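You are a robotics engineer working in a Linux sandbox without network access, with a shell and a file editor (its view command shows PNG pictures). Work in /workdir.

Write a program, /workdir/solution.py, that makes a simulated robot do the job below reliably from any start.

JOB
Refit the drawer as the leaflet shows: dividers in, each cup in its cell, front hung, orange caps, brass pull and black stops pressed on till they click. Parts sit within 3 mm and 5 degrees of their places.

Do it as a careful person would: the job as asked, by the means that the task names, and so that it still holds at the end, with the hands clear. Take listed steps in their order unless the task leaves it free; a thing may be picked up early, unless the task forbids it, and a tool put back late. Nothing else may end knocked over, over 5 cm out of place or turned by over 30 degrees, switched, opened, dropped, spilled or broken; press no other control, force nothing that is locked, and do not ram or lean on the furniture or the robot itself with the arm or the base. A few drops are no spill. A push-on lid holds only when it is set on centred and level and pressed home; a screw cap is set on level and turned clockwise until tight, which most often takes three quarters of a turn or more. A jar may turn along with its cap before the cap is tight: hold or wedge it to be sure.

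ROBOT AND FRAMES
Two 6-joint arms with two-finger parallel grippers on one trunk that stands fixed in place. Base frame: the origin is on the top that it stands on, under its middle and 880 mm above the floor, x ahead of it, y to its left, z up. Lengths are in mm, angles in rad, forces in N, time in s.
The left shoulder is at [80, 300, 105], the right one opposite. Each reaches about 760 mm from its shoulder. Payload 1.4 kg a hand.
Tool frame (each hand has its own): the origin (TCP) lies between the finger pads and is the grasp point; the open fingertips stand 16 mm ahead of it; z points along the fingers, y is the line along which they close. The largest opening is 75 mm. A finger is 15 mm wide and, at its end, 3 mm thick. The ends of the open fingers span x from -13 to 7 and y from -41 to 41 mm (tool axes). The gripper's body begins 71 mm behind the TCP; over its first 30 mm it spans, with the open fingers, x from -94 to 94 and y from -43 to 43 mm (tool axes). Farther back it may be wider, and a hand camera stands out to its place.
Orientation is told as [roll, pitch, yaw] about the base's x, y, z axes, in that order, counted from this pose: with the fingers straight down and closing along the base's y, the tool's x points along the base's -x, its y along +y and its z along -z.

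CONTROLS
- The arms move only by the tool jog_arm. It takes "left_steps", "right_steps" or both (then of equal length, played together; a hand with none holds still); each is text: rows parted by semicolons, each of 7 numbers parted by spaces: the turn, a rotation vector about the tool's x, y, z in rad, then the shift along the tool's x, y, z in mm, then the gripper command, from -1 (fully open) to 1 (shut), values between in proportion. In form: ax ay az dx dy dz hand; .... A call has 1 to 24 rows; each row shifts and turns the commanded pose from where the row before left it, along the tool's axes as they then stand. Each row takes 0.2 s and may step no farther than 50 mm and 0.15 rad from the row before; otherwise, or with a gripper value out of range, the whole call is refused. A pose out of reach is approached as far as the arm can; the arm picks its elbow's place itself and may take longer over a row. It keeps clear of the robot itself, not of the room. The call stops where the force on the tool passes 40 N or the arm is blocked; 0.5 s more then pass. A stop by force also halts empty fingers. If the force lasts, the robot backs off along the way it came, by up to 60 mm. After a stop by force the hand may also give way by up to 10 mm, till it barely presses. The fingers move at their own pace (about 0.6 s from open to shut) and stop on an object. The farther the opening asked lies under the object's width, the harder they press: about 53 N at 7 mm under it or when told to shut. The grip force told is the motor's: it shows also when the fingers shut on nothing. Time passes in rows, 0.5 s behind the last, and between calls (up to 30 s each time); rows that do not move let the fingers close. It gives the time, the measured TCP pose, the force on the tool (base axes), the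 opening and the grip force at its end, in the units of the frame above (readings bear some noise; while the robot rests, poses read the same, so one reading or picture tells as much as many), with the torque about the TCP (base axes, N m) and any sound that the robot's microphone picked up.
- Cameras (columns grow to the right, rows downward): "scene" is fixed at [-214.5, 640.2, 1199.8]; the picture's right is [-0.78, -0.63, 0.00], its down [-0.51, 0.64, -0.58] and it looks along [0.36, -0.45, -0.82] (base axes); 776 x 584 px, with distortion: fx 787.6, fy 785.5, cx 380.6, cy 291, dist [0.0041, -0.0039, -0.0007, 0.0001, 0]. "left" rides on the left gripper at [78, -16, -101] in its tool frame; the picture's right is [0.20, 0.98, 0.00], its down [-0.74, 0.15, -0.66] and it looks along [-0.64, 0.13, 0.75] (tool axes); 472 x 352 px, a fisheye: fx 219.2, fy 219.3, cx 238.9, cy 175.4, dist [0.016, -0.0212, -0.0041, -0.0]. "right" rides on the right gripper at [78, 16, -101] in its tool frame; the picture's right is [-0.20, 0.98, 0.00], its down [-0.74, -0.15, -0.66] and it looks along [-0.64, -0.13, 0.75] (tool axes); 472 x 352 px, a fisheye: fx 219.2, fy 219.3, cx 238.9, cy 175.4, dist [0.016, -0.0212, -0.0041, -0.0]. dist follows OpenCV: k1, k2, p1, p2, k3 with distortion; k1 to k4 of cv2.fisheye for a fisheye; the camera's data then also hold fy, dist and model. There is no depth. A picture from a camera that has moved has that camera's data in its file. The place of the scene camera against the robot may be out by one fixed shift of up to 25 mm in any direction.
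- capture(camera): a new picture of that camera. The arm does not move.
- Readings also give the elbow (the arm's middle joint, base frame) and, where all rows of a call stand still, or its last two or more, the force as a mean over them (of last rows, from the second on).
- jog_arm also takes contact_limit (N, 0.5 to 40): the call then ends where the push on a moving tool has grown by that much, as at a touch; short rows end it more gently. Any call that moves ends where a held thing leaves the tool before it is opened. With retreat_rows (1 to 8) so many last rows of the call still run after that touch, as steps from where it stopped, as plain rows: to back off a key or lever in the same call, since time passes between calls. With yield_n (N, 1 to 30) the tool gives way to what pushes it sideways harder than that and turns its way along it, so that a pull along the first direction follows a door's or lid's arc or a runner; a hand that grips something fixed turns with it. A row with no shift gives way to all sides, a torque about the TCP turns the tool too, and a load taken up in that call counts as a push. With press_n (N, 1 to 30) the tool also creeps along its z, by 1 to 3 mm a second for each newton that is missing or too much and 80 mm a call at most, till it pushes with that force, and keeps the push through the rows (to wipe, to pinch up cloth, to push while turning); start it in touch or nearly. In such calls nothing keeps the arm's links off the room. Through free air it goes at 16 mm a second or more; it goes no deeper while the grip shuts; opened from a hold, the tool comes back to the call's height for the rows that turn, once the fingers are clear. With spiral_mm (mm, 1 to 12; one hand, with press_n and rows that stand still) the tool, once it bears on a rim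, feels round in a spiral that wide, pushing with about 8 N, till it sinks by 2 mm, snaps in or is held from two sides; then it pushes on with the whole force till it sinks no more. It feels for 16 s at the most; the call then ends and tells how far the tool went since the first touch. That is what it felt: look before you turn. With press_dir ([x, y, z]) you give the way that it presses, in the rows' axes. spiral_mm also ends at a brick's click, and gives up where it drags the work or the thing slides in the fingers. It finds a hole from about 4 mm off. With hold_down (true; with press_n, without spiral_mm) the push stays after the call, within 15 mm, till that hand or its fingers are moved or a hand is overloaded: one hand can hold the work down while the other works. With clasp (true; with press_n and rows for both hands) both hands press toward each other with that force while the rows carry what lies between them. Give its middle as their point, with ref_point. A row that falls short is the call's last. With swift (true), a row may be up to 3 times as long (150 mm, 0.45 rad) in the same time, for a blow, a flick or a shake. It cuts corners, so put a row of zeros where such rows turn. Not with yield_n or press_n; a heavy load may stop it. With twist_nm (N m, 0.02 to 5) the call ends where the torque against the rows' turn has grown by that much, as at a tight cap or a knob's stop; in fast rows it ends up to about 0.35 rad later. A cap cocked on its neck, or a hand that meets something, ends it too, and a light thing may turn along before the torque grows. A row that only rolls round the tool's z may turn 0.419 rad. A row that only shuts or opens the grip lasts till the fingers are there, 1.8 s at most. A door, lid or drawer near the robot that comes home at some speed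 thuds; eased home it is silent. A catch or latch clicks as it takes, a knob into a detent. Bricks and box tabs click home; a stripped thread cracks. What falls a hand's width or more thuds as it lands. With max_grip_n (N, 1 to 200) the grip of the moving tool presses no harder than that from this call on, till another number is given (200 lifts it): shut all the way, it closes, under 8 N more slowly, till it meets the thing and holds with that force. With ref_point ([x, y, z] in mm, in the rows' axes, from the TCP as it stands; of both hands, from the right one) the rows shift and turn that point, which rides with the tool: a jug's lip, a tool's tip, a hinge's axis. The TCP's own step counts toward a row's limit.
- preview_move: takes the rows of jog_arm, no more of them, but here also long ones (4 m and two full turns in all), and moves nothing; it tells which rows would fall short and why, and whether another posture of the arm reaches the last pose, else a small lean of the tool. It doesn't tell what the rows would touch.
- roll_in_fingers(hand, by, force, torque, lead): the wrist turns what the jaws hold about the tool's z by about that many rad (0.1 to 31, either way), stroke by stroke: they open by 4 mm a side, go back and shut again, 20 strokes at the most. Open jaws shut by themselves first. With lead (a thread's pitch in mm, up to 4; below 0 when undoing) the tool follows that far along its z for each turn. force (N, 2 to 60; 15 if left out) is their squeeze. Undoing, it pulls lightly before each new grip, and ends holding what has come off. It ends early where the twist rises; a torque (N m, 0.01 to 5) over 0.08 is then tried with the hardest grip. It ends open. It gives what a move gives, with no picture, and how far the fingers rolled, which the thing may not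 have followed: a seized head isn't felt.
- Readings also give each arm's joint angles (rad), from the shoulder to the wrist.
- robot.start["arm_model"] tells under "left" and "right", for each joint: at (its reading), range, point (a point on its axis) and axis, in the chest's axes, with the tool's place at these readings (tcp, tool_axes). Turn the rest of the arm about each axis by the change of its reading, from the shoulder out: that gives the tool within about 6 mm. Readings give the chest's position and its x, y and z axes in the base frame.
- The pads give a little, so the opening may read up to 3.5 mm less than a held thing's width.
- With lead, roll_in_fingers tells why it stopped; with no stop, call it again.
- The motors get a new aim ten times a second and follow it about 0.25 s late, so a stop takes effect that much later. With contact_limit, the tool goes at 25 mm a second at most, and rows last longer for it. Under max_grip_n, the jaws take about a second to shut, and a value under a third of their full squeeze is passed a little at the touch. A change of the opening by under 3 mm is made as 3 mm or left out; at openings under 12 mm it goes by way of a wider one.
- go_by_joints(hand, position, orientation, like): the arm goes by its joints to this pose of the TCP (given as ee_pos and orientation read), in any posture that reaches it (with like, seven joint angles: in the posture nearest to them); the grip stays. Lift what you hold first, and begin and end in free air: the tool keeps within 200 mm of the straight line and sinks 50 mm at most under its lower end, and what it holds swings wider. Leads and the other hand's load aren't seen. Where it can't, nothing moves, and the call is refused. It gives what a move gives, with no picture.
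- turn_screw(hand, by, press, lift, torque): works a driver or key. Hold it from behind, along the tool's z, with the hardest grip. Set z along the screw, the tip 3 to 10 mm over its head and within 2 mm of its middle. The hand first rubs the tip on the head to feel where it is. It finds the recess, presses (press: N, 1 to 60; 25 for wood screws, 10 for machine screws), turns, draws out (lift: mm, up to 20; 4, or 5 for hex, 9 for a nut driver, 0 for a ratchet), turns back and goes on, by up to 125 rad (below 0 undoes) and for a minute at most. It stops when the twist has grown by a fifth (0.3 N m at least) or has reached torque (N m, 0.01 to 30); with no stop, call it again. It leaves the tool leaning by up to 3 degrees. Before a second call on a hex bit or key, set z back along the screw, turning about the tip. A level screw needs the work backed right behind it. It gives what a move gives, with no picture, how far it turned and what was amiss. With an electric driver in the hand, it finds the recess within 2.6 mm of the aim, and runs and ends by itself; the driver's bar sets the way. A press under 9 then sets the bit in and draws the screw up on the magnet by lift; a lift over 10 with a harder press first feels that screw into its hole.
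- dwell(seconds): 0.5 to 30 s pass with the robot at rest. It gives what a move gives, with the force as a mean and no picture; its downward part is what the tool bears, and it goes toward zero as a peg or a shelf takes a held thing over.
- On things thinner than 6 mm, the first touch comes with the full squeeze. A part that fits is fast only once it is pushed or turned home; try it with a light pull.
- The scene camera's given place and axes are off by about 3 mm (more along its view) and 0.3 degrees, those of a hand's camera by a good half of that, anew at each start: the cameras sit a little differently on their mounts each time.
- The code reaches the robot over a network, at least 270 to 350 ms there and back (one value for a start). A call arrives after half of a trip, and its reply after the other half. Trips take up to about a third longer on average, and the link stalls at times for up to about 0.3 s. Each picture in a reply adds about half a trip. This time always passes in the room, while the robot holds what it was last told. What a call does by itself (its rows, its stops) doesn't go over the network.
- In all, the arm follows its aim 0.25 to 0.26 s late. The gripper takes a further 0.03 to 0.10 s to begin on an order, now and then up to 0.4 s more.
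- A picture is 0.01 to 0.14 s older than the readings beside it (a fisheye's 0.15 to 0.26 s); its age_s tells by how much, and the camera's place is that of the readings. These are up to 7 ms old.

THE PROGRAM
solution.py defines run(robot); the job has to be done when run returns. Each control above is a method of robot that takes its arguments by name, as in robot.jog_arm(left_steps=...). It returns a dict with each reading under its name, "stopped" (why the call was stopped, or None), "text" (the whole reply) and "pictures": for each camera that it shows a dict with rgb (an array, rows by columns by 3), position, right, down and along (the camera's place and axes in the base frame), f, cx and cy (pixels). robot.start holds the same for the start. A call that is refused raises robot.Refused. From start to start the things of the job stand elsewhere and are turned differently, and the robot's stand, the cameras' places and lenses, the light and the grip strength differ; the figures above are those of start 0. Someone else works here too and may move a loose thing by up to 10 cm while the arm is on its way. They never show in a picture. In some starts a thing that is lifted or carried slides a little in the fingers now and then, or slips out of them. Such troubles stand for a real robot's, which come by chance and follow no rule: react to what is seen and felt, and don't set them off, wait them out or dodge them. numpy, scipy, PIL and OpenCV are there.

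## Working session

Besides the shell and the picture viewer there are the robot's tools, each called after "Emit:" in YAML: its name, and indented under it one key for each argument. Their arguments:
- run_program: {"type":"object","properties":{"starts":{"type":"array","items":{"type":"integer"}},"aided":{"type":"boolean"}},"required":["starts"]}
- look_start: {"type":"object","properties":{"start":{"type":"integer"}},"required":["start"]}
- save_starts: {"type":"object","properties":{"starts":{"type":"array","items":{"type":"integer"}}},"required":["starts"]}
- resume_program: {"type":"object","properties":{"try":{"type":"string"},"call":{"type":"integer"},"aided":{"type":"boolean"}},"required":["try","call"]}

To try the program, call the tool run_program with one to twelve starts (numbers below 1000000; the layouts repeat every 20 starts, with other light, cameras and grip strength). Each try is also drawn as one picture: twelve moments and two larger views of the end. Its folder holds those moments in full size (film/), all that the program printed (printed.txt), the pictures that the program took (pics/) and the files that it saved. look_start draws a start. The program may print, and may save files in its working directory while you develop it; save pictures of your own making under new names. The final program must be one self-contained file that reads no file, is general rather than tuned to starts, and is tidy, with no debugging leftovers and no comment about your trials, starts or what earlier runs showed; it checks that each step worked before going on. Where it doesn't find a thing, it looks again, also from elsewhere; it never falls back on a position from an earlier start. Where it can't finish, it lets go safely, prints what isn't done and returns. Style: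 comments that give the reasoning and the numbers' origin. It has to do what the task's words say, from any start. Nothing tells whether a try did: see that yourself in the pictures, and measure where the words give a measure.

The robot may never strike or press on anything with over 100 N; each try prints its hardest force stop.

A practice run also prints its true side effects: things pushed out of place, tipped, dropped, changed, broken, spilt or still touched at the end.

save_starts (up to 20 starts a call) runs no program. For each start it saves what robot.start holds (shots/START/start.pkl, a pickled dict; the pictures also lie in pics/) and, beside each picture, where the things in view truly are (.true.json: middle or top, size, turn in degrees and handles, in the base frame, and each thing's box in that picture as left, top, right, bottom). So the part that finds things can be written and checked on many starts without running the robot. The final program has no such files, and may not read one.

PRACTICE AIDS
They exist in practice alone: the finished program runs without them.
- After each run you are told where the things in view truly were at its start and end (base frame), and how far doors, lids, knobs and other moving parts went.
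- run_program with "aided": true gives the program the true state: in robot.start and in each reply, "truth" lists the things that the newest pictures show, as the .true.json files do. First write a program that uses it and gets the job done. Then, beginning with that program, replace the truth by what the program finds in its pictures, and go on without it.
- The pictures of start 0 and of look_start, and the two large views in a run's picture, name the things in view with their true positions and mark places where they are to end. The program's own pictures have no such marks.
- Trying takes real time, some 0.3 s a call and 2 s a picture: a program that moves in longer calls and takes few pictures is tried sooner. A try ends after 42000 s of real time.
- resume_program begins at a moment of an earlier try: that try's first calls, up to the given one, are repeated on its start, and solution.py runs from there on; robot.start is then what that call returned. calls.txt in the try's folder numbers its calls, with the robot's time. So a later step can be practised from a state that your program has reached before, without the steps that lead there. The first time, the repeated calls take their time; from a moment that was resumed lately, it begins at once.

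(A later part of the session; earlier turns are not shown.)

View /workdir/v/a.png

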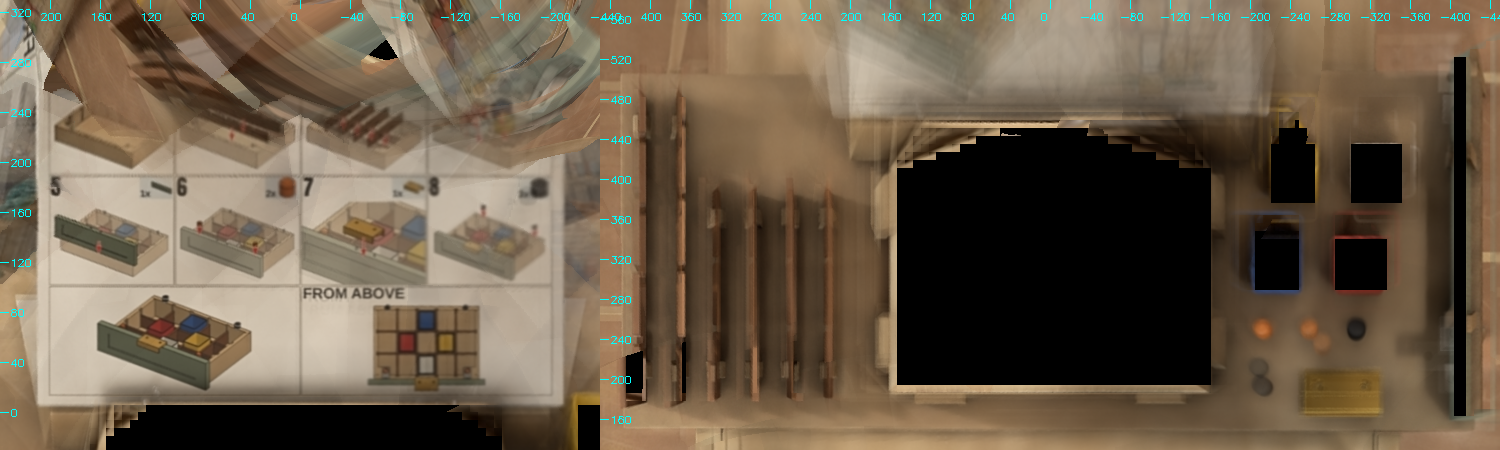

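```bash
cd /workdir; ls; ls dev; cat dev/base.py; cat dev/cam.py
```

```text
dev
layouts.txt
pics
runs
shots
solution.py
start0
v
V.pkl
base.py
cam.py
exp1.py
exp2.py
exp3.py
exp4.py
exp5.py
feat.py
harness.py
kinfit.py
leaf.py
mdl.py
mont.py
pv.py
t.py
trk.py
import numpy as np, pickle, cv2
np.set_printoptions(precision=3,suppress=True,linewidth=170)
from scipy.spatial.transform import Rotation as Rot
R0=np.diag([-1.,1,-1])
def rot(v): return cv2.Rodrigues(np.asarray(v,float).reshape(3,1))[0]
def rvec(R): return Rot.from_matrix(R).as_rotvec()
def Rof(o): return Rot.from_euler('xyz',o).as_matrix()@R0
def Tm(R,p):
    T=np.eye(4);T[:3,:3]=R;T[:3,3]=p;return T
def P(p,o=(0,0,0)): return Tm(Rof(o),p)
def inv(T): return Tm(T[:3,:3].T,-T[:3,:3].T@T[:3,3])
def show(T): return '%s %s'%(np.round(T[:3,3],1),np.round(np.degrees(Rot.from_matrix(T[:3,:3]@R0).as_euler('xyz')),2))
J=[0,1,3,4,5,6]
class Kin:
    def __init__(s,m,chest=(0,0,105.)):
        s.at=np.array(m['at'])[J]; s.pt=np.array(m['point'])[J]+chest; s.ax=np.array(m['axis'])[J]; s.ax/=np.linalg.norm(s.ax,axis=1)[:,None]
        s.rng=np.array(m['range'])[J]; u,_,vt=np.linalg.svd(np.array(m['tool_axes']).T); s.T0=Tm(u@vt,np.array(m['tcp'])+chest)
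    def fk(s,q,jac=False):
        T=np.eye(4);ps=[];ax=[]
        for i in range(6):
            ps.append(T[:3,:3]@s.pt[i]+T[:3,3]);ax.append(T[:3,:3]@s.ax[i])
            r=rot(s.ax[i]*(q[i]-s.at[i])); T=T@Tm(r,s.pt[i]-r@s.pt[i])
        T=T@s.T0
        if not jac: return T
        ax=np.array(ax); return T,np.vstack([np.cross(ax,T[:3,3]-np.array(ps)).T,ax.T])
    def ik(s,T,q=None):
        if q is None:
            q=s.at.copy(); a=np.arctan2(T[1,3]-s.pt[0][1],T[0,3]-s.pt[0][0]); q[0]=a*s.ax[0][2]
            yaw=np.arctan2(-T[1,0],-T[0,0]); q[5]=((yaw-a+np.pi)%(2*np.pi)-np.pi)*np.sign(s.ax[5][2])
        q=np.array(q,float)
        for _ in range(40):
            F,Jm=s.fk(q,True); e=np.r_[T[:3,3]-F[:3,3],rvec(T[:3,:3]@F[:3,:3].T)]
            d=np.linalg.solve(Jm,e); m=np.abs(d).max(); q+=d*min(1,.3/max(m,1e-9))
            if m<1e-7: return q
        return q*np.nan
    def margin(s,q): return np.minimum(q-s.rng[:,0],s.rng[:,1]-q)
def txt(rows): return '; '.join(' '.join('%.5f'%v for v in r) for r in rows)
def row(A,B,g): D=inv(A)@B; return list(rvec(D[:3,:3]))+list(D[:3,3])+[g]
import numpy as np, cv2, json, pickle
class Cam:
    def __init__(s,d):
        s.p=np.array(d['position'],float); R=np.array([d['right'],d['down'],d['along']],float).T
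        u,_,vt=np.linalg.svd(R); s.R=u@vt
        s.fx=d['f']; s.fy=d.get('fy',d['f']); s.cx=d['cx']; s.cy=d['cy']; s.k=np.array(d.get('dist',[0]*5),float); s.fish=d.get('model')=='fisheye'
        s.rgb=d.get('rgb')
    def projc(s,c):
        if s.fish:
            r=np.hypot(c[...,0],c[...,1])+1e-12; t=np.arctan2(r,c[...,2]); t2=t*t; k=s.k
            d=t*(1+t2*(k[0]+t2*(k[1]+t2*(k[2]+t2*k[3]))))/r
            return np.stack([s.fx*d*c[...,0]+s.cx,s.fy*d*c[...,1]+s.cy],-1)
        x=c[...,0]/c[...,2]; y=c[...,1]/c[...,2]; r2=x*x+y*y; k=s.k
        q=1+r2*(k[0]+r2*(k[1]+r2*k[4]))
        return np.stack([s.fx*(x*q+2*k[2]*x*y+k[3]*(r2+2*x*x))+s.cx,s.fy*(y*q+k[2]*(r2+2*y*y)+2*k[3]*x*y)+s.cy],-1)
    def proj(s,P): return s.projc((np.asarray(P,float)-s.p)@s.R)
    def rayc(s,uv):
        uv=np.asarray(uv,float); x=(uv[...,0]-s.cx)/s.fx; y=(uv[...,1]-s.cy)/s.fy
        if s.fish:
            d=np.hypot(x,y)+1e-12; t=d.copy(); k=s.k
            for _ in range(12):
                t2=t*t; t=d/(1+t2*(k[0]+t2*(k[1]+t2*(k[2]+t2*k[3]))))
            return np.stack([np.sin(t)*x/d,np.sin(t)*y/d,np.cos(t)],-1)
        v=np.stack([x,y,np.ones_like(x)],-1)
        for _ in range(5):
            e=uv-s.projc(v); v=v+np.stack([e[...,0]/s.fx,e[...,1]/s.fy,0*x],-1)
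        return v/np.linalg.norm(v,axis=-1,keepdims=True)
    def ray(s,uv): return s.rayc(uv)@s.R.T
    def hit(s,uv,z,ax=2):
        d=s.ray(uv); return s.p+d*((z-s.p[ax])/d[...,ax])[...,None]
    def warp(s,o,a,b,w,h,img=None):
        j,i=np.meshgrid(np.arange(w),np.arange(h))
        uv=s.proj(np.array(o)+j[...,None]*np.array(a)+i[...,None]*np.array(b)).astype(np.float32)
        return cv2.remap(s.rgb if img is None else img,uv[...,0],uv[...,1],cv2.INTER_CUBIC)
def load(f):
    d=json.load(open(f[:-4]+'.json')); d['rgb']=cv2.imread(f)[...,::-1].copy(); return Cam(d)
def tri(obs):
    A=np.zeros((3,3));b=np.zeros(3)
    for c,uv in obs:
        d=c.ray(np.array(uv,float)); M=np.eye(3)-np.outer(d,d); A+=M; b+=M@c.p
    return np.linalg.solve(A,b)
def save(f,im): cv2.imwrite(f,np.ascontiguousarray(im[...,::-1]) if im.ndim==3 else im)
```

```bash
cd /workdir; cat dev/harness.py; cat dev/trk.py; cat dev/mdl.py
```

```text
class Arm:
    def __init__(s,robot,h,log):
        s.robot=robot;s.h=h;s.log=log;s.K=Kin(robot.start['arm_model'][h]);s.take(robot.start);s.cmd=s.T.copy();s.g=-1
    def take(s,r):
        s.r=r;s.T=P(r[s.h+'_ee_pos'],r[s.h+'_orientation']);s.q=np.array(r[s.h+'_joint angles'])[J]
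    def jog(s,rows,**kw):
        while rows:
            r=s.robot.jog_arm(**{s.h+'_steps':txt(rows[:24])},**kw); 
            s.log.append(dict(k='jog',h=s.h,rows=rows[:24],kw=kw,r=r,cmd=s.cmd.copy())); rows=rows[24:]; s.take(r)
            if 'reach' in r['text'] or r['stopped']: print('!!',[l for l in r['text'].split('\n') if 'reach' in l],r['stopped'])
        return r
    def go(s,T,frm=None,still=0,**kw):
        A=s.cmd if frm is None else frm
        q0=s.K.ik(A,s.q);q1=s.K.ik(T)
        assert np.all(s.K.margin(q1)>0),(show(T),q1)
        n=1
        while True:
            Ts=[s.K.fk(q0+(q1-q0)*i/n) for i in range(n+1)]
            rows=[row(a,b,s.g) for a,b in zip(Ts,Ts[1:])]
            if max(max(np.linalg.norm(r[:3])/.12,np.linalg.norm(r[3:6])/35) for r in rows)<1: break
            n+=1
        s.cmd=T.copy()
        return s.jog(rows+[[0]*6+[s.g]]*still,**kw)
    def snap(s,tag=''):
        r=s.robot.capture(camera=s.h); s.log.append(dict(k='pic',h=s.h,tag=tag,pic=r['pictures'][s.h],r=s.r,truth=r.get('truth'),cmd=s.cmd.copy()))
    def rep(s,t=''):
        print(t,'cmd',show(s.cmd),'err',s.T[:3,3]-s.cmd[:3,3],'dq',np.round(1000*(s.q-s.K.ik(s.cmd,s.q))),'F',s.r[s.h+'_contact_force'])
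# development edge tracker used for measuring the geometry
from base import *
from cam import *
def box_edges(lo,hi,which='all'):
    E=[]
    for a in range(3):
        b,c=[i for i in range(3) if i!=a]
        for u in (lo[b],hi[b]):
            for v in (lo[c],hi[c]):
                p=np.zeros(3);p[b]=u;p[c]=v;q=p.copy();p[a]=lo[a];q[a]=hi[a]
                if which=='nobottom' and a!=2 and v==lo[2]: continue
                E.append((p,q))
    return E
def chop(E,counts=None,L=12):
    E=np.array(E,float)
    if counts is None: counts=np.maximum(1,np.round(np.linalg.norm(E[:,1]-E[:,0],axis=1)/L)).astype(int)
    idx=np.repeat(np.arange(len(E)),counts); k=np.concatenate([np.arange(c) for c in counts]); n=counts[idx]
    d=E[idx,1]-E[idx,0]
    return np.stack([E[idx,0]+d*(k/n)[:,None],E[idx,0]+d*((k+1)/n)[:,None]],1),counts,idx
def hidden(Pts,eye,B):
    d=eye-Pts; d=np.where(np.abs(d)<1e-9,1e-9,d)
    t0=(B[None,:,0]+.15-Pts[:,None])/d[:,None]; t1=(B[None,:,1]-.15-Pts[:,None])/d[:,None]
    a=np.minimum(t0,t1).max(2); b=np.maximum(t0,t1).min(2)
    return ((a<b)&(b>0)&(a<1)).any(1)
def prep(rgb):
    f=np.log(rgb.astype(np.float32)+12); l=f.mean(2,keepdims=True)
    return np.ascontiguousarray(l+2*(f-l))
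def gripmask(h,w=75):
    m=np.zeros((352,472),np.uint8); cv2.circle(m,(239,175),228,1,-1)
    g=np.zeros_like(m)
    # polygons in the rotated, 1.7x picture of the left hand, open
    for poly in ([(295,345),(160,140),(215,0),(620,0),(660,215),(500,385),(485,370),(515,150),(395,135),(385,160),(328,160),(315,340)],):
        p=np.array(poly)/1.7
        if h=='right': p[:,0]=466-p[:,0]
        cv2.fillPoly(g,[p.astype(np.int32)],1)
    g=cv2.dilate(g,np.ones((5,5),np.uint8))[::-1,::-1]
    m[g>0]=0; m[:3]=0;m[-3:]=0
    return m
def observe(c,S,B,R,step=.5):
    mid=S.mean(1)
    ok=~(hidden(S[:,0]*.85+S[:,1]*.15,c.p,B)|hidden(S[:,0]*.15+S[:,1]*.85,c.p,B))
    ok&=((mid-c.p)@c.R)[:,2]>10
    t=np.linspace(.12,.88,7)
    uv=c.proj(S[:,:1]+(S[:,1:]-S[:,:1])*t[None,:,None])
    ij=np.round(uv).astype(int); ins=(ij[...,0]>=0)&(ij[...,0]<c.mask.shape[1])&(ij[...,1]>=0)&(ij[...,1]<c.mask.shape[0])
    ok&=ins.all(1); ij[~ins]=0; ok&=c.mask[ij[...,1],ij[...,0]].all(1)
    tv=uv[:,-1]-uv[:,0]; L=np.linalg.norm(tv,axis=1); ok&=L>1.5
    I=np.where(ok)[0]; uv=uv[I]; L=L[I]; n=np.stack([-tv[I,1],tv[I,0]],1)/L[:,None]
    d=np.arange(-R-1,R+1.01,step)
    if not len(I): return I,np.zeros((0,3)),np.zeros((0,3)),np.zeros((0,len(d)-int(2/step))),L
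    g=(uv[:,:,None]+d[None,None,:,None]*n[:,None,None]).astype(np.float32).reshape(-1,len(d),2)
    v=cv2.remap(c.f,g,None,cv2.INTER_CUBIC,borderMode=cv2.BORDER_REPLICATE).reshape(len(I),7,len(d),3).mean(1)
    G=np.linalg.norm(v[:,4:]-v[:,:-4],axis=2)/np.sqrt(3) if step==.5 else np.linalg.norm(v[:,2:]-v[:,:-2],axis=2)/np.sqrt(3)
    m=mid[I]; u0=c.proj(m)
    g3=np.stack([((c.proj(m+e*.01)-u0)*n).sum(1)/.01 for e in np.eye(3)],1)
    return I,m,g3,G,L
def peaks(G,R,step=.5):
    a,b,cc=G[:,:-2],G[:,1:-1],G[:,2:]
    pk=(b>a)&(b>=cc)&(b>.03)
    off=np.where(pk,.5*(a-cc)/np.minimum(a-2*b+cc,-1e-9),0)
    return (np.arange(1,G.shape[1]-1)+off)*step-R,np.where(pk,b/(b+.12),0)
def move(c,d,ctr):
    r=rot(d[3:]); c.p=r@(c.p-ctr)+ctr+d[:3]; c.R=r@c.R
def coarse(c,S,B,ctr,sig,rng,R=30):
    from scipy.ndimage import gaussian_filter1d, uniform_filter1d
    I,m,g3,G,L=observe(c,S,B,R,1.)
    Jm=-np.hstack([g3,np.cross(m-ctr,g3)])*sig
    G=G/(G+.15); w=np.minimum(L,12)/12
    Z=rng.normal(size=(4000,6)); sp=.5
    for bl in (3,2.5,2,1.5,1.2,1,.7):
        F=gaussian_filter1d(G,bl,axis=1); F=(F-uniform_filter1d(F,21,axis=1))*w[:,None]; F[:,0]=0;F[:,-1]=0
        k=np.clip(np.rint(Z@Jm.T+R).astype(int),0,2*R)
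        sc=F[np.arange(len(I)),k].sum(1)*bl-.15*(Z**2).sum(1)
        top=Z[np.argsort(-sc)[:100]]; best=top[0]
        Z=np.repeat(top,30,0)+rng.normal(size=(3000,6))*sp*rng.uniform(.1,1,(3000,1)); Z[:100]=top; sp*=.62
    move(c,best*sig,ctr); return sc.max()
def match(c,S,B,sg,R=5):
    I,m,g3,G,L=observe(c,S,B,R); d,s=peaks(G,R)
    p=s*np.exp(-.5*(d/sg)**2); k=p.argmax(1); r=np.arange(len(I))
    w=p[r,k]*np.minimum(L,10)/10*p[r,k]/(p.sum(1)+1e-9)
    return I,m,g3,d[r,k],w
def fine(c,S,B,ctr,sgs=(2,1.5,1,.8,.6,.6)):
    for sg in sgs:
        I,m,g3,d,w=match(c,S,B,sg)
        Jm=-np.hstack([g3,np.cross(m-ctr,g3)])
        H=Jm.T@(Jm*w[:,None])/.25+np.diag(1/np.array([5,5,5,.03,.03,.03])**2)
        move(c,np.linalg.solve(H,Jm.T@(w*d)/.25),ctr)
    return w.sum(),len(I),np.sqrt((w*d*d).sum()/w.sum())
def draw(c,S,B,sc=2,crop=None):
    im=cv2.resize(c.rgb,None,fx=sc,fy=sc,interpolation=cv2.INTER_CUBIC)
    I,*_=observe(c,S,B,3)
    for s in S[I]:
        for t in (.25,.75):
            u=(c.proj(s[0]*t+s[1]*(1-t))+.5)*sc-.5; cv2.circle(im,tuple(np.round(u*16).astype(int)),12,(0,255,255),-1,cv2.LINE_AA,4)
    return im[::-1,::-1] if c.fish else im
def views(f):
    out=[]
    for e in pickle.load(open(f,'rb')):
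        if e['k']!='pic': continue
        c=Cam(e['pic']); h=e['h']; c.h=h; c.f=prep(c.rgb); c.mask=gripmask(h); c.T=P(e['r'][h+'_ee_pos'],e['r'][h+'_orientation']); c.q=np.array(e['r'][h+'_joint angles'])[J]; c.tag=e['tag']; c.e=e
        c.X=inv(c.T)@Tm(c.R,c.p); out.append(c)
    return out
def joint(V,build,p,free,its=(1.5,1,.8,.6,.5,.5),scan=(),cams=True):
    p=dict(p); E,B,N=build(p); S,cn,idx=chop(E)
    for k,rg in scan:
        sc=[]
        for dv in rg:
            E,B,N=build({**p,k:p[k]+dv}); S2,_,_=chop(E,cn)
            if dv==rg[0]: ch=np.abs(S2-S).max((1,2))>1e-6
            sc.append(sum(match(c,S2[ch],B,.7,3)[4].sum() for c in V))
        p[k]+=rg[int(np.argmax(sc))]; E,B,N=build(p); S,_,_=chop(E,cn)
    for sg in its:
        E,B,N=build(p); S,_,_=chop(E,cn)
        D=np.stack([(chop(build({**p,k:p[k]+.01})[0],cn)[0]-S).mean(1)/.01 for k in free],2)
        H=np.eye(len(free))/9; b=np.zeros(len(free)); st=[]
        for c in V:
            I,m,g3,d,w=match(c,S,B,sg); ctr=c.p.copy()
            Jc=-np.hstack([g3,np.cross(m-ctr,g3)]); Jp=np.einsum('ij,ijk->ik',g3,D[I]); w=w/.25
            A=Jc.T@(Jc*w[:,None])+np.diag(1/np.array([5,5,5,.03,.03,.03])**2)*(1 if cams else 1e9); C=Jc.T@(Jp*w[:,None]); bc=Jc.T@(w*d); Ai=np.linalg.inv(A)
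            H+=Jp.T@(Jp*w[:,None])-C.T@Ai@C; b+=Jp.T@(w*d)-C.T@Ai@bc; st.append((c,Ai,C,bc,ctr))
        x=np.linalg.solve(H,b)
        for k,v in zip(free,x): p[k]+=v
        for c,Ai,C,bc,ctr in st: move(c,Ai@(bc-C@x),ctr)
    print({k:'%.2f+-%.2f'%(p[k],s) for k,s in zip(free,np.sqrt(np.diag(np.linalg.inv(H))))})
    return p
def mosaic(V,B,o,a,b,w,h,pw=4):
    j,i=np.meshgrid(np.arange(w),np.arange(h)); Pts=np.array(o,float)+j[...,None]*np.array(a)+i[...,None]*np.array(b)
    acc=np.zeros((h,w,3));W=np.zeros((h,w))+1e-30; nrm=np.cross(b,a); nrm=nrm/np.linalg.norm(nrm); nrm=-nrm if nrm[2]<-.5 else nrm
    for c in V:
        uv=c.proj(Pts).astype(np.float32); m=cv2.remap(c.mask,uv,None,cv2.INTER_NEAREST).astype(float)
        d=c.p-Pts; r=np.linalg.norm(d,axis=2); co=np.maximum(d@nrm/r,0)
        if B is not None:
            s=Pts[::8,::8]; hd=hidden(s.reshape(-1,3)+nrm*1.5,c.p,B).reshape(s.shape[:2]); m*=cv2.resize((~hd).astype(np.float32),(w,h))
        m=cv2.erode(m,np.ones((5,5))); m=cv2.GaussianBlur(m,(0,0),3)*(m>0)
        k=m*(co*100/r)**pw; acc+=cv2.remap(c.rgb,uv,None,cv2.INTER_CUBIC)*k[...,None]; W+=k
    return (acc/W[...,None]).astype(np.uint8)
def grid(im,x0,dx,y0,dy,st=10):
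    im=np.ascontiguousarray(im); h,w=im.shape[:2]
    for ax,(o,d,n) in enumerate(((x0,dx,w),(y0,dy,h))):
        lo,hi=sorted((o,o+d*n))
        for v in np.arange(np.ceil(lo/st)*st,hi,st):
            k=int(round((v-o)/d))
            if ax==0: cv2.line(im,(k,0),(k,8),(0,255,255),1); cv2.putText(im,'%d'%v,(k-10,20),0,.35,(0,255,255),1)
            else: cv2.line(im,(0,k),(8,k),(0,255,255),1); cv2.putText(im,'%d'%v,(10,k+4),0,.35,(0,255,255),1)
    return im
from trk import *
P0=dict(top=84,floor=32,ix=100,iy=150,gw=3.7,gx=34.3,gy1=30.6,gy2=91.8,ltop=84,bx=36,by=36,btop=82,pt=101,py0=-419.5,py1=-401.5)
def world(p,rack=True,right=True):
    E=[];B=[];N=[]
    def add(n,es): E.extend(es); N.extend([n]*len(es))
    cx=297;top=p['top'];fl=p['floor'];ix=p['ix'];iy=p['iy'];gw=p['gw']
    add('outer',[e for e in box_edges([185,-162,24],[409,162,top])])
    for s in (-1,1):
        B+= [[[185,min(s*154,s*162),24],[409,max(s*154,s*162),top]],[[cx+min(s*104,s*112),-162,24],[cx+max(s*104,s*112),162,top]]]
        cuts=[-iy]+[g+k*gw for g in (-p['gy2'],-p['gy1'],p['gy1'],p['gy2']) for k in (-1,1)]+[iy]
        x=cx+s*ix
        for a,b in zip(cuts[::2],cuts[1::2]):
            B.append([[min(x,cx+s*104),a,24],[max(x,cx+s*104),b,top-2]])
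            add('ltop',[([x,a+3,p['ltop']],[x,b-3,p['ltop']])]); add('floor',[([x,a,fl],[x,b,fl])])
        add('groove',[([x,a,fl],[x,a,top-5]) for a in cuts])
        cuts=[-ix]+[g+k*gw for g in (-p['gx'],p['gx']) for k in (-1,1)]+[ix]; y=s*iy
        for a,b in zip(cuts[::2],cuts[1::2]):
            B.append([[cx+a,min(y,s*154),24],[cx+b,max(y,s*154),top-2]])
            add('ltop',[([cx+a+3,y,p['ltop']],[cx+b-3,y,p['ltop']])]); add('floor',[([cx+a,y,fl],[cx+b,y,fl])])
        add('groove',[([cx+a,y,fl],[cx+a,y,top-5]) for a in cuts[1:-1]])
        X=197+p['bx'];Y=s*(150-p['by']);bt=p['btop']
        B.append([[197,min(Y,s*150),24],[X,max(Y,s*150),bt]])
        add('block',[([197,Y,bt],[X,Y,bt]),([X,Y,bt],[X,s*150,bt]),([X,Y,fl],[X,Y,bt]),([197,Y,fl],[X,Y,fl]),([X,Y,fl],[X,s*150,fl])])
    B.append([[185,-162,24],[409,162,fl]])
    B.append([[150,-430,0],[620,430,16]])
    if rack:
        for x,y,l in [(330,408,153),(330,371,153)]+[(285,y,103) for y in (334,297,260,223)]:
            lo,hi=[x-l,y-3,16],[x+l,y+3,52]; B.append([lo,hi]); add('rack',box_edges(lo,hi,'nobottom'))
    if right:
        lo,hi=[160,p['py0'],16],[520,p['py1'],p['pt']]; B.append([lo,hi]); add('panel',box_edges(lo,hi))
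        for x,y in ((315,-309),(315,-227),(407,-244),(407,-326)):
            lo,hi=[x-30,y-26,16],[x+30,y+26,68]; B.append([lo,hi])
            add('cup',[([x-24,y+s*26,68],[x+24,y+s*26,68]) for s in (-1,1)]+[([x+s*30,y-20,68],[x+s*30,y+20,68]) for s in (-1,1)])
    return E,np.array(B,float),N
```

```bash
cd /workdir; cat dev/kinfit.py; cat dev/feat.py; cat dev/exp5.py; cat dev/pv.py; ls v | head -100; cat layouts.txt | head -50
```

```text
from mdl import *
from scipy.optimize import least_squares
V,p=pickle.load(open('dev/V.pkl','rb')); E,B,N=world(p); S,_,_=chop(E)
d=pickle.load(open('shots/1/start.pkl','rb')); K={h:Kin(d['arm_model'][h]) for h in ('left','right')}
G=[V[:30],V[30:60],V[60:89],V[89:99],V[99:]]
def tau(k,q):
    T=np.eye(4);ps=[];ax=[]
    for i in range(6):
        ps.append(T[:3,:3]@k.pt[i]+T[:3,3]);ax.append(T[:3,:3]@k.ax[i]); r=rot(k.ax[i]*(q[i]-k.at[i])); T=T@Tm(r,k.pt[i]-r@k.pt[i])
    T=T@k.T0
    ms=[(1,.7,(ps[1]+ps[2])/2),(2,.6,(ps[2]+ps[3])/2),(2,.35,ps[3]),(3,.4,ps[4]),(4,.35,ps[5]),(5,.7,T[:3,:3]@[-35,0,-100]+T[:3,3])]
    return np.array([sum(m*9.81e-3*np.cross(c-ps[i],[0,0,-1])@ax[i] for j,m,c in ms if j>=i) for i in range(6)])
for c in V:
    k=K[c.h]; c.qr=k.ik(c.T,c.q); c.s=np.clip((c.qr-k.ik(c.e['cmd'],c.qr))/np.array([3,8,8,6,4,7])*1000,-1,1); c.tau=tau(k,c.qr)
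    I,m,g3,dd,w=match(c,S,B,.6); Jc=np.hstack([g3,np.cross(m-c.p,g3)]); H=Jc.T@(Jc*w[:,None])/.5**2
    c.W=np.linalg.cholesky(np.linalg.inv(np.linalg.inv(H+1e-6*np.eye(6))+np.diag([.2,.2,.2,.001,.001,.001])**2)).T; c.n=w.sum()
def pred(c,g,sh):
    T=Tm(rot([g[15],g[16],0]),g[12:15])@K[c.h].fk(c.qr+g[:6]+sh[:6]*c.tau+sh[6:12]*c.s); return T@c.X@Tm(rot(g[9:12]),g[6:9])
def err(c,T): return np.r_[c.p-T[:3,3],rvec(c.R@T[:3,:3].T)]
def res(x,use):
    sh=x[:12]*use; o=[x[:12]/.05]
    for i,VV in enumerate(G):
        g=x[12+17*i:29+17*i]; o.append(g/np.r_[[.04]*6,[1.5]*3,[.003]*3,[15]*3,[.01]*2])
        o+= [c.W@err(c,pred(c,g,sh)) for c in VV]
    return np.concatenate(o)
def gn(x,use):
    for it in range(4):
        r=res(x,use); Jm=np.stack([(res(x+1e-6*e,use)-r)/1e-6 for e in np.eye(len(x))],1); d=np.zeros(len(x))
        for k in range(10):
            w=1/(1+((r+Jm@d)/2)**2) if (it or k) else np.ones(len(r)); d=-np.linalg.solve(Jm.T@(Jm*w[:,None]),Jm.T@(w*r))
        x=x+d
    return x,np.log(1+(res(x,use)/2)**2).sum()*2
x=np.zeros(97)
for use in (np.zeros(12),np.r_[np.ones(6),np.zeros(6)],np.ones(12)):
    x,cost=gn(x,use)
    print('cost',cost,'comp',(x[:6]*1000).round(1),'lash',(x[6:12]*1000).round(1))
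for i,VV in enumerate(G):
    g=x[12+17*i:29+17*i]; e=np.array([err(c,pred(c,g,x[:12])) for c in VV]); print(i,(g[:6]*1000).round(),g[6:9].round(1),(g[9:12]*1000).round(1),g[12:15].round(1),(g[15:]*1000).round(1),'med',np.median(abs(e[:,:3]),0).round(2),(np.median(abs(e[:,3:]),0)*1000).round(1),'bad',[(j,int(VV[j].n),round(np.linalg.norm(a[:3]),1)) for j,a in enumerate(e) if np.linalg.norm(a[:3])>2])
print(np.array([c.tau for c in V]).min(0),np.array([c.tau for c in V]).max(0))
from mdl import *
V,pw=pickle.load(open('dev/V.pkl','rb')); _,BW,_=world(pw)
def circ(x,y,z,r,n=12):
    a=np.arange(n)*2*np.pi/n; h=np.pi/n
    return [([x+r*np.cos(t)+r*h*np.sin(t),y+r*np.sin(t)-r*h*np.cos(t),z],[x+r*np.cos(t)-r*h*np.sin(t),y+r*np.sin(t)+r*h*np.cos(t),z]) for t in a]
def cyl(c,x,y,z0,z1,r):
    d=c.p[:2]-[x,y]; D=np.linalg.norm(d); a=np.arctan2(d[1],d[0]); b=np.arccos(min(r/D,1))
    return [([x+r*np.cos(a+s*b),y+r*np.sin(a+s*b),z0],[x+r*np.cos(a+s*b),y+r*np.sin(a+s*b),z1]) for s in (-1,1)]
def fit(build,p,scan=(),B=BW,dmax=230):
    p=dict(p); free=list(p)
    def segs(p,c): return chop(build(p,c),cn)[0]
    cn=chop(build(p,V[0]),L=8)[1]
    VV=[c for c in V if np.linalg.norm(segs(p,c).mean(1)-c.p,axis=1).min()<dmax]
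    for k,rg in scan:
        sc=[sum(match(c,segs({**p,k:p[k]+dv},c),B,.6,3)[4].sum() for c in VV) for dv in rg]; p[k]+=rg[int(np.argmax(sc))]
    for sg in (1.5,1,1,.7,.7,.5,.5):
        H=np.eye(len(free))/4;b=np.zeros(len(free))
        for c in VV:
            S=segs(p,c); I,m,g3,d,w=match(c,S,B,sg); w=w*(np.linalg.norm(m-c.p,axis=1)<dmax)/.25
            D=np.stack([(segs({**p,k:p[k]+.01},c)-S).mean(1)/.01 for k in free],2)
            Jp=np.einsum('ij,ijk->ik',g3,D[I]); H+=Jp.T@(Jp*w[:,None]); b+=Jp.T@(w*d)
        for k,v in zip(free,np.linalg.solve(H,b)): p[k]+=v
    print(len(VV),' '.join('%s=%.2f(%.2f)'%(k,p[k],s) for k,s in zip(free,np.sqrt(np.diag(np.linalg.inv(H))))))
    return p
if __name__=='__main__':
    r=np.arange(-3,3.1,.75)
    fit(lambda p,c:sum([cyl(c,p['x'],s*p['y'],87,96,p['r']) for s in (-1,1)],[]),dict(x=210,y=126,r=2.7),[('x',r)])
    fit(lambda p,c:sum([cyl(c,p['x'],s*p['y'],87,94,p['r']) for s in (-1,1)],[]),dict(x=403,y=120,r=2.5),[('x',r)],dmax=260)
    fit(lambda p,c:sum([cyl(c,340+s*p['x'],p['y'],101.5,106,p['r']) for s in (-1,1)],[]),dict(x=22,y=-410.5,r=2),dmax=260)
    def br(p,c):
        E=[]
        for s in (-1,1):
            x=340+s*p['x']; E+=circ(x,p['hy'],p['z'],p['r'],8)
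            E+=[([x+k*p['w'],-398,p['z']],[x+k*p['w'],p['ye'],p['z']]) for k in (-1,1)]+[([x-p['w'],p['ye'],p['z']],[x+p['w'],p['ye'],p['z']])]
            E+=[([x+k*p['w'],-399.5,p['z']],[x+k*p['w'],-399.5,p['zt']]) for k in (-1,1)]+[([x-p['w'],-401.5,p['zt']],[x+p['w'],-401.5,p['zt']])]
        return E
    fit(br,dict(x=126,hy=-376.5,z=75,r=3.5,w=11,ye=-366.5,zt=92),[('z',r),('hy',r),('zt',r)])
    def pl(p,c):
        z=p['z'];E=circ(p['hx'],-292+p['hy'],z,p['r'],8)+circ(p['hx'],-292-p['hy'],z,p['r'],8)
        E+=[([p['x0'],-292+s*p['w'],z],[p['x1'],-292+s*p['w'],z]) for s in (-1,1)]+[([p[k],-292-p['w'],z],[p[k],-292+p['w'],z]) for k in ('x0','x1')]
        return E
    fit(pl,dict(z=38,hx=189,hy=22,r=2.7,x0=162.5,x1=203,w=36),[('z',r),('hx',r),('x1',r),('x0',r)])
    def cup(p,c):
        E=[]
        for x,y in ((315,-309),(315,-227),(407,-244),(407,-326)):
            for a,b in ((p['a'],p['b']),(p['a']-p['t'],p['b']-p['t'])):
                E+=[([x-22,y+s*b,p['z']],[x+22,y+s*b,p['z']]) for s in (-1,1)]+[([x+s*a,y-18,p['z']],[x+s*a,y+18,p['z']]) for s in (-1,1)]
            E+=[([x-22,y+s*p['b0'],16],[x+22,y+s*p['b0'],16]) for s in (-1,1)]+[([x+s*p['a0'],y-18,16],[x+s*p['a0'],y+18,16]) for s in (-1,1)]
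        return E
    B2=BW.copy(); B2[-4:,0,:2]+=2.5; B2[-4:,1,:2]-=2.5; B2[-4:,1,2]-=1
    fit(cup,dict(a=30,b=26,t=2.5,z=68,a0=29,b0=25),[('a0',r),('b0',r)],B=B2)
    fit(lambda p,c:[([p['x'],-420,16],[p['x'],420,16])]+[([170,s*p['y'],16],[500,s*p['y'],16]) for s in (-1,1)],dict(x=150,y=430),[('x',np.arange(-15,15,1.5)),('y',np.arange(-10,10,1.5))],B=BW[:-13],dmax=330)
def run(robot):
    log=[]
    A=Arm(robot,'left',log)
    def dq(): return A.K.ik(A.T,A.q)-A.K.ik(A.cmd,A.q)
    out=[]
    for p,o in (([300,150,150],[0,-.25,0]),([280,40,125],[0,-.25,-.5])):
        A.go(P(p,o)); t0=A.r['clock']; out.append('%s %s'%(0,np.round(1000*dq())))
        for i in range(7):
            A.take(robot.dwell(seconds=.5 if i<4 else 4)); out.append('%.1f %s'%(A.r['clock']-t0,np.round(1000*dq())))
    rng=np.random.default_rng(0); data=[]; b=np.array([7,19,19,13,9,14])/1000
    qc=A.K.ik(A.cmd,A.q); home=qc.copy()
    for i in range(120):
        q0=A.K.ik(A.T,A.q); s=np.where(rng.random(6)<.5+np.clip((home-q0)*15,-.45,.45),1,-1); amp=s*(b*rng.uniform(.6,1.3,6)+rng.uniform(0,.006,6))
        T1=A.K.fk(q0+amp); T2=A.K.fk(q0+amp*.3)
        A.jog([row(A.cmd,T1,-1)]+[[0]*6+[-1]]*3+[row(T1,T2,-1)]); A.cmd=T2
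        q1=A.K.ik(A.T,A.q)
        if i%10==0: A.take(robot.dwell(seconds=3))
        data.append((amp,q1-q0,A.K.ik(A.T,A.q)-q1))
    pickle.dump((out,data),open('log.pkl','wb'))
# view pictures of a log: pv.py log out cols scale idx...
import sys,pickle,cv2,numpy as np
pics=[e for e in pickle.load(open(sys.argv[1],'rb')) if e['k']=='pic']
cols,sc=int(sys.argv[3]),float(sys.argv[4]); ims=[]
for i in sys.argv[5:]:
    im=pics[int(i)]['pic']['rgb'][::-1,::-1,::-1][60:]
    im=np.ascontiguousarray(cv2.resize(im,None,fx=sc,fy=sc,interpolation=cv2.INTER_CUBIC)); cv2.putText(im,i,(5,15),0,.5,(0,255,255),1); ims.append(im)
while len(ims)%cols: ims.append(ims[0]*0)
cv2.imwrite(sys.argv[2],np.vstack([np.hstack(ims[i:i+cols]) for i in range(0,len(ims),cols)]))
a.png
b.png
sc0.png
sc12.png
sc16.png
sc4.png
sc8.png
== 0 [-214.5  640.2 1199.8] 787.6 (584, 776, 3) 219.2 (352, 472, 3) [397.6, 293.9, 117.6] [398.5, -293.8, 125.1]
    blue insert cup [315.0, -227.0, 42.0] [52.0, 60.0, 52.0] -90.0 {}
    brass edge pull [183.0, -292.0, 30.0] [72.0, 41.0, 16.0] -90.0 {}
    locking cap [250.0, -259.0, 24.0] [16.0, 16.0, 16.0] -90.0 {}
    locking cap [250.0, -213.0, 24.0] [16.0, 16.0, 16.0] -90.0 {}
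    long divider [330.0, 371.0, 34.0] [306.0, 6.0, 36.0] 0.0 {}
    long divider [330.0, 408.0, 34.0] [306.0, 6.0, 36.0] 0.0 {}
    red insert cup [315.0, -309.0, 42.0] [52.0, 60.0, 52.0] -90.0 {}
    rubber stop [193.0, -213.0, 23.0] [18.0, 18.0, 14.0] -90.0 {}
    rubber stop [250.0, -306.0, 23.0] [18.0, 18.0, 14.0] -90.0 {}
    sage drawer front panel [340.0, -393.0, 62.0] [360.0, 53.0, 92.0] 0.0 {}
    short divider [285.0, 223.0, 34.0] [206.0, 6.0, 36.0] 0.0 {}
    short divider [285.0, 260.0, 34.0] [206.0, 6.0, 36.0] 0.0 {}
    short divider [285.0, 297.0, 34.0] [206.0, 6.0, 36.0] 0.0 {}
    short divider [285.0, 334.0, 34.0] [206.0, 6.0, 36.0] 0.0 {}
    white insert cup [407.0, -326.0, 42.0] [52.0, 60.0, 52.0] -90.0 {}
    yellow insert cup [407.0, -244.0, 42.0] [52.0, 60.0, 52.0] -90.0 {}
== 1 [-123.9 -778.4 1145.1] 787.6 (584, 776, 3) 219.2 (352, 472, 3) [396.4, 294.1, 117.4] [398.1, -294.0, 124.4]
    blue insert cup [315.0, -227.0, 42.0] [52.0, 60.0, 52.0] -90.0 {}
    brass edge pull [183.0, -292.0, 30.0] [72.0, 41.0, 16.0] -90.0 {}
    drawer work board [385.0, 0.0, 31.0] [860.0, 470.0, 61.0] -90.0 {}
    locking cap [234.0, -272.0, 24.0] [16.0, 16.0, 16.0] -141.0 {}
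    locking cap [250.0, -213.0, 24.0] [16.0, 16.0, 16.0] -90.0 {}
    long divider [330.0, 371.0, 34.0] [306.0, 6.0, 36.0] 0.0 {}
    long divider [330.0, 408.0, 34.0] [306.0, 6.0, 36.0] 0.0 {}
    red insert cup [315.0, -309.0, 42.0] [52.0, 60.0, 52.0] -90.0 {}
    rubber stop [250.0, -306.0, 23.0] [18.0, 18.0, 14.0] -90.0 {}
    sage drawer front panel [340.0, -393.0, 62.0] [360.0, 53.0, 92.0] 0.0 {}
    short divider [285.0, 223.0, 34.0] [206.0, 6.0, 36.0] 0.0 {}
    short divider [285.0, 260.0, 34.0] [206.0, 6.0, 36.0] 0.0 {}
    short divider [285.0, 297.0, 34.0] [206.0, 6.0, 36.0] 0.0 {}
    short divider [285.0, 334.0, 34.0] [206.0, 6.0, 36.0] 0.0 {}
    white insert cup [407.0, -326.0, 42.0] [52.0, 60.0, 52.0] -90.0 {}
    yellow insert cup [407.0, -244.0, 42.0] [52.0, 60.0, 52.0] -90.0 {}
== 2 [-129.   802.2 1114.7] 787.6 (584, 776, 3) 219.2 (352, 472, 3) [397.0, 294.0, 118.0] [397.9, -294.0, 125.0]
    blue insert cup [315.0, -227.0, 42.0] [52.0, 60.0, 52.0] -90.0 {}
    brass edge pull [183.0, -292.0, 30.0] [72.0, 41.0, 16.0] -90.0 {}
    drawer work board [385.0, 0.0, 31.0] [860.0, 470.0, 61.0] -90.0 {}
    locking cap [250.0, -259.0, 24.0] [16.0, 16.0, 16.0] -90.0 {}
    locking cap [250.0, -213.0, 24.0] [16.0, 16.0, 16.0] -90.0 {}
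    long divider [330.0, 371.0, 34.0] [306.0, 6.0, 36.0] 0.0 {}
    long divider [330.0, 408.0, 34.0] [306.0, 6.0, 36.0] 0.0 {}
    red insert cup [315.0, -309.0, 42.0] [52.0, 60.0, 52.0] -90.0 {}
    rubber stop [250.0, -306.0, 23.0] [18.0, 18.0, 14.0] -90.0 {}
    sage drawer front panel [340.0, -393.0, 62.0] [360.0, 53.0, 92.0] 0.0 {}
    short divider [285.0, 223.0, 34.0] [206.0, 6.0, 36.0] 0.0 {}
    short divider [285.0, 260.0, 34.0] [206.0, 6.0, 36.0] 0.0 {}
    short divider [285.0, 297.0, 34.0] [206.0, 6.0, 36.0] 0.0 {}
    short divider [285.0, 334.0, 34.0] [206.0, 6.0, 36.0] 0.0 {}
    white insert cup [407.0, -326.0, 42.0] [52.0, 60.0, 52.0] -90.0 {}
```

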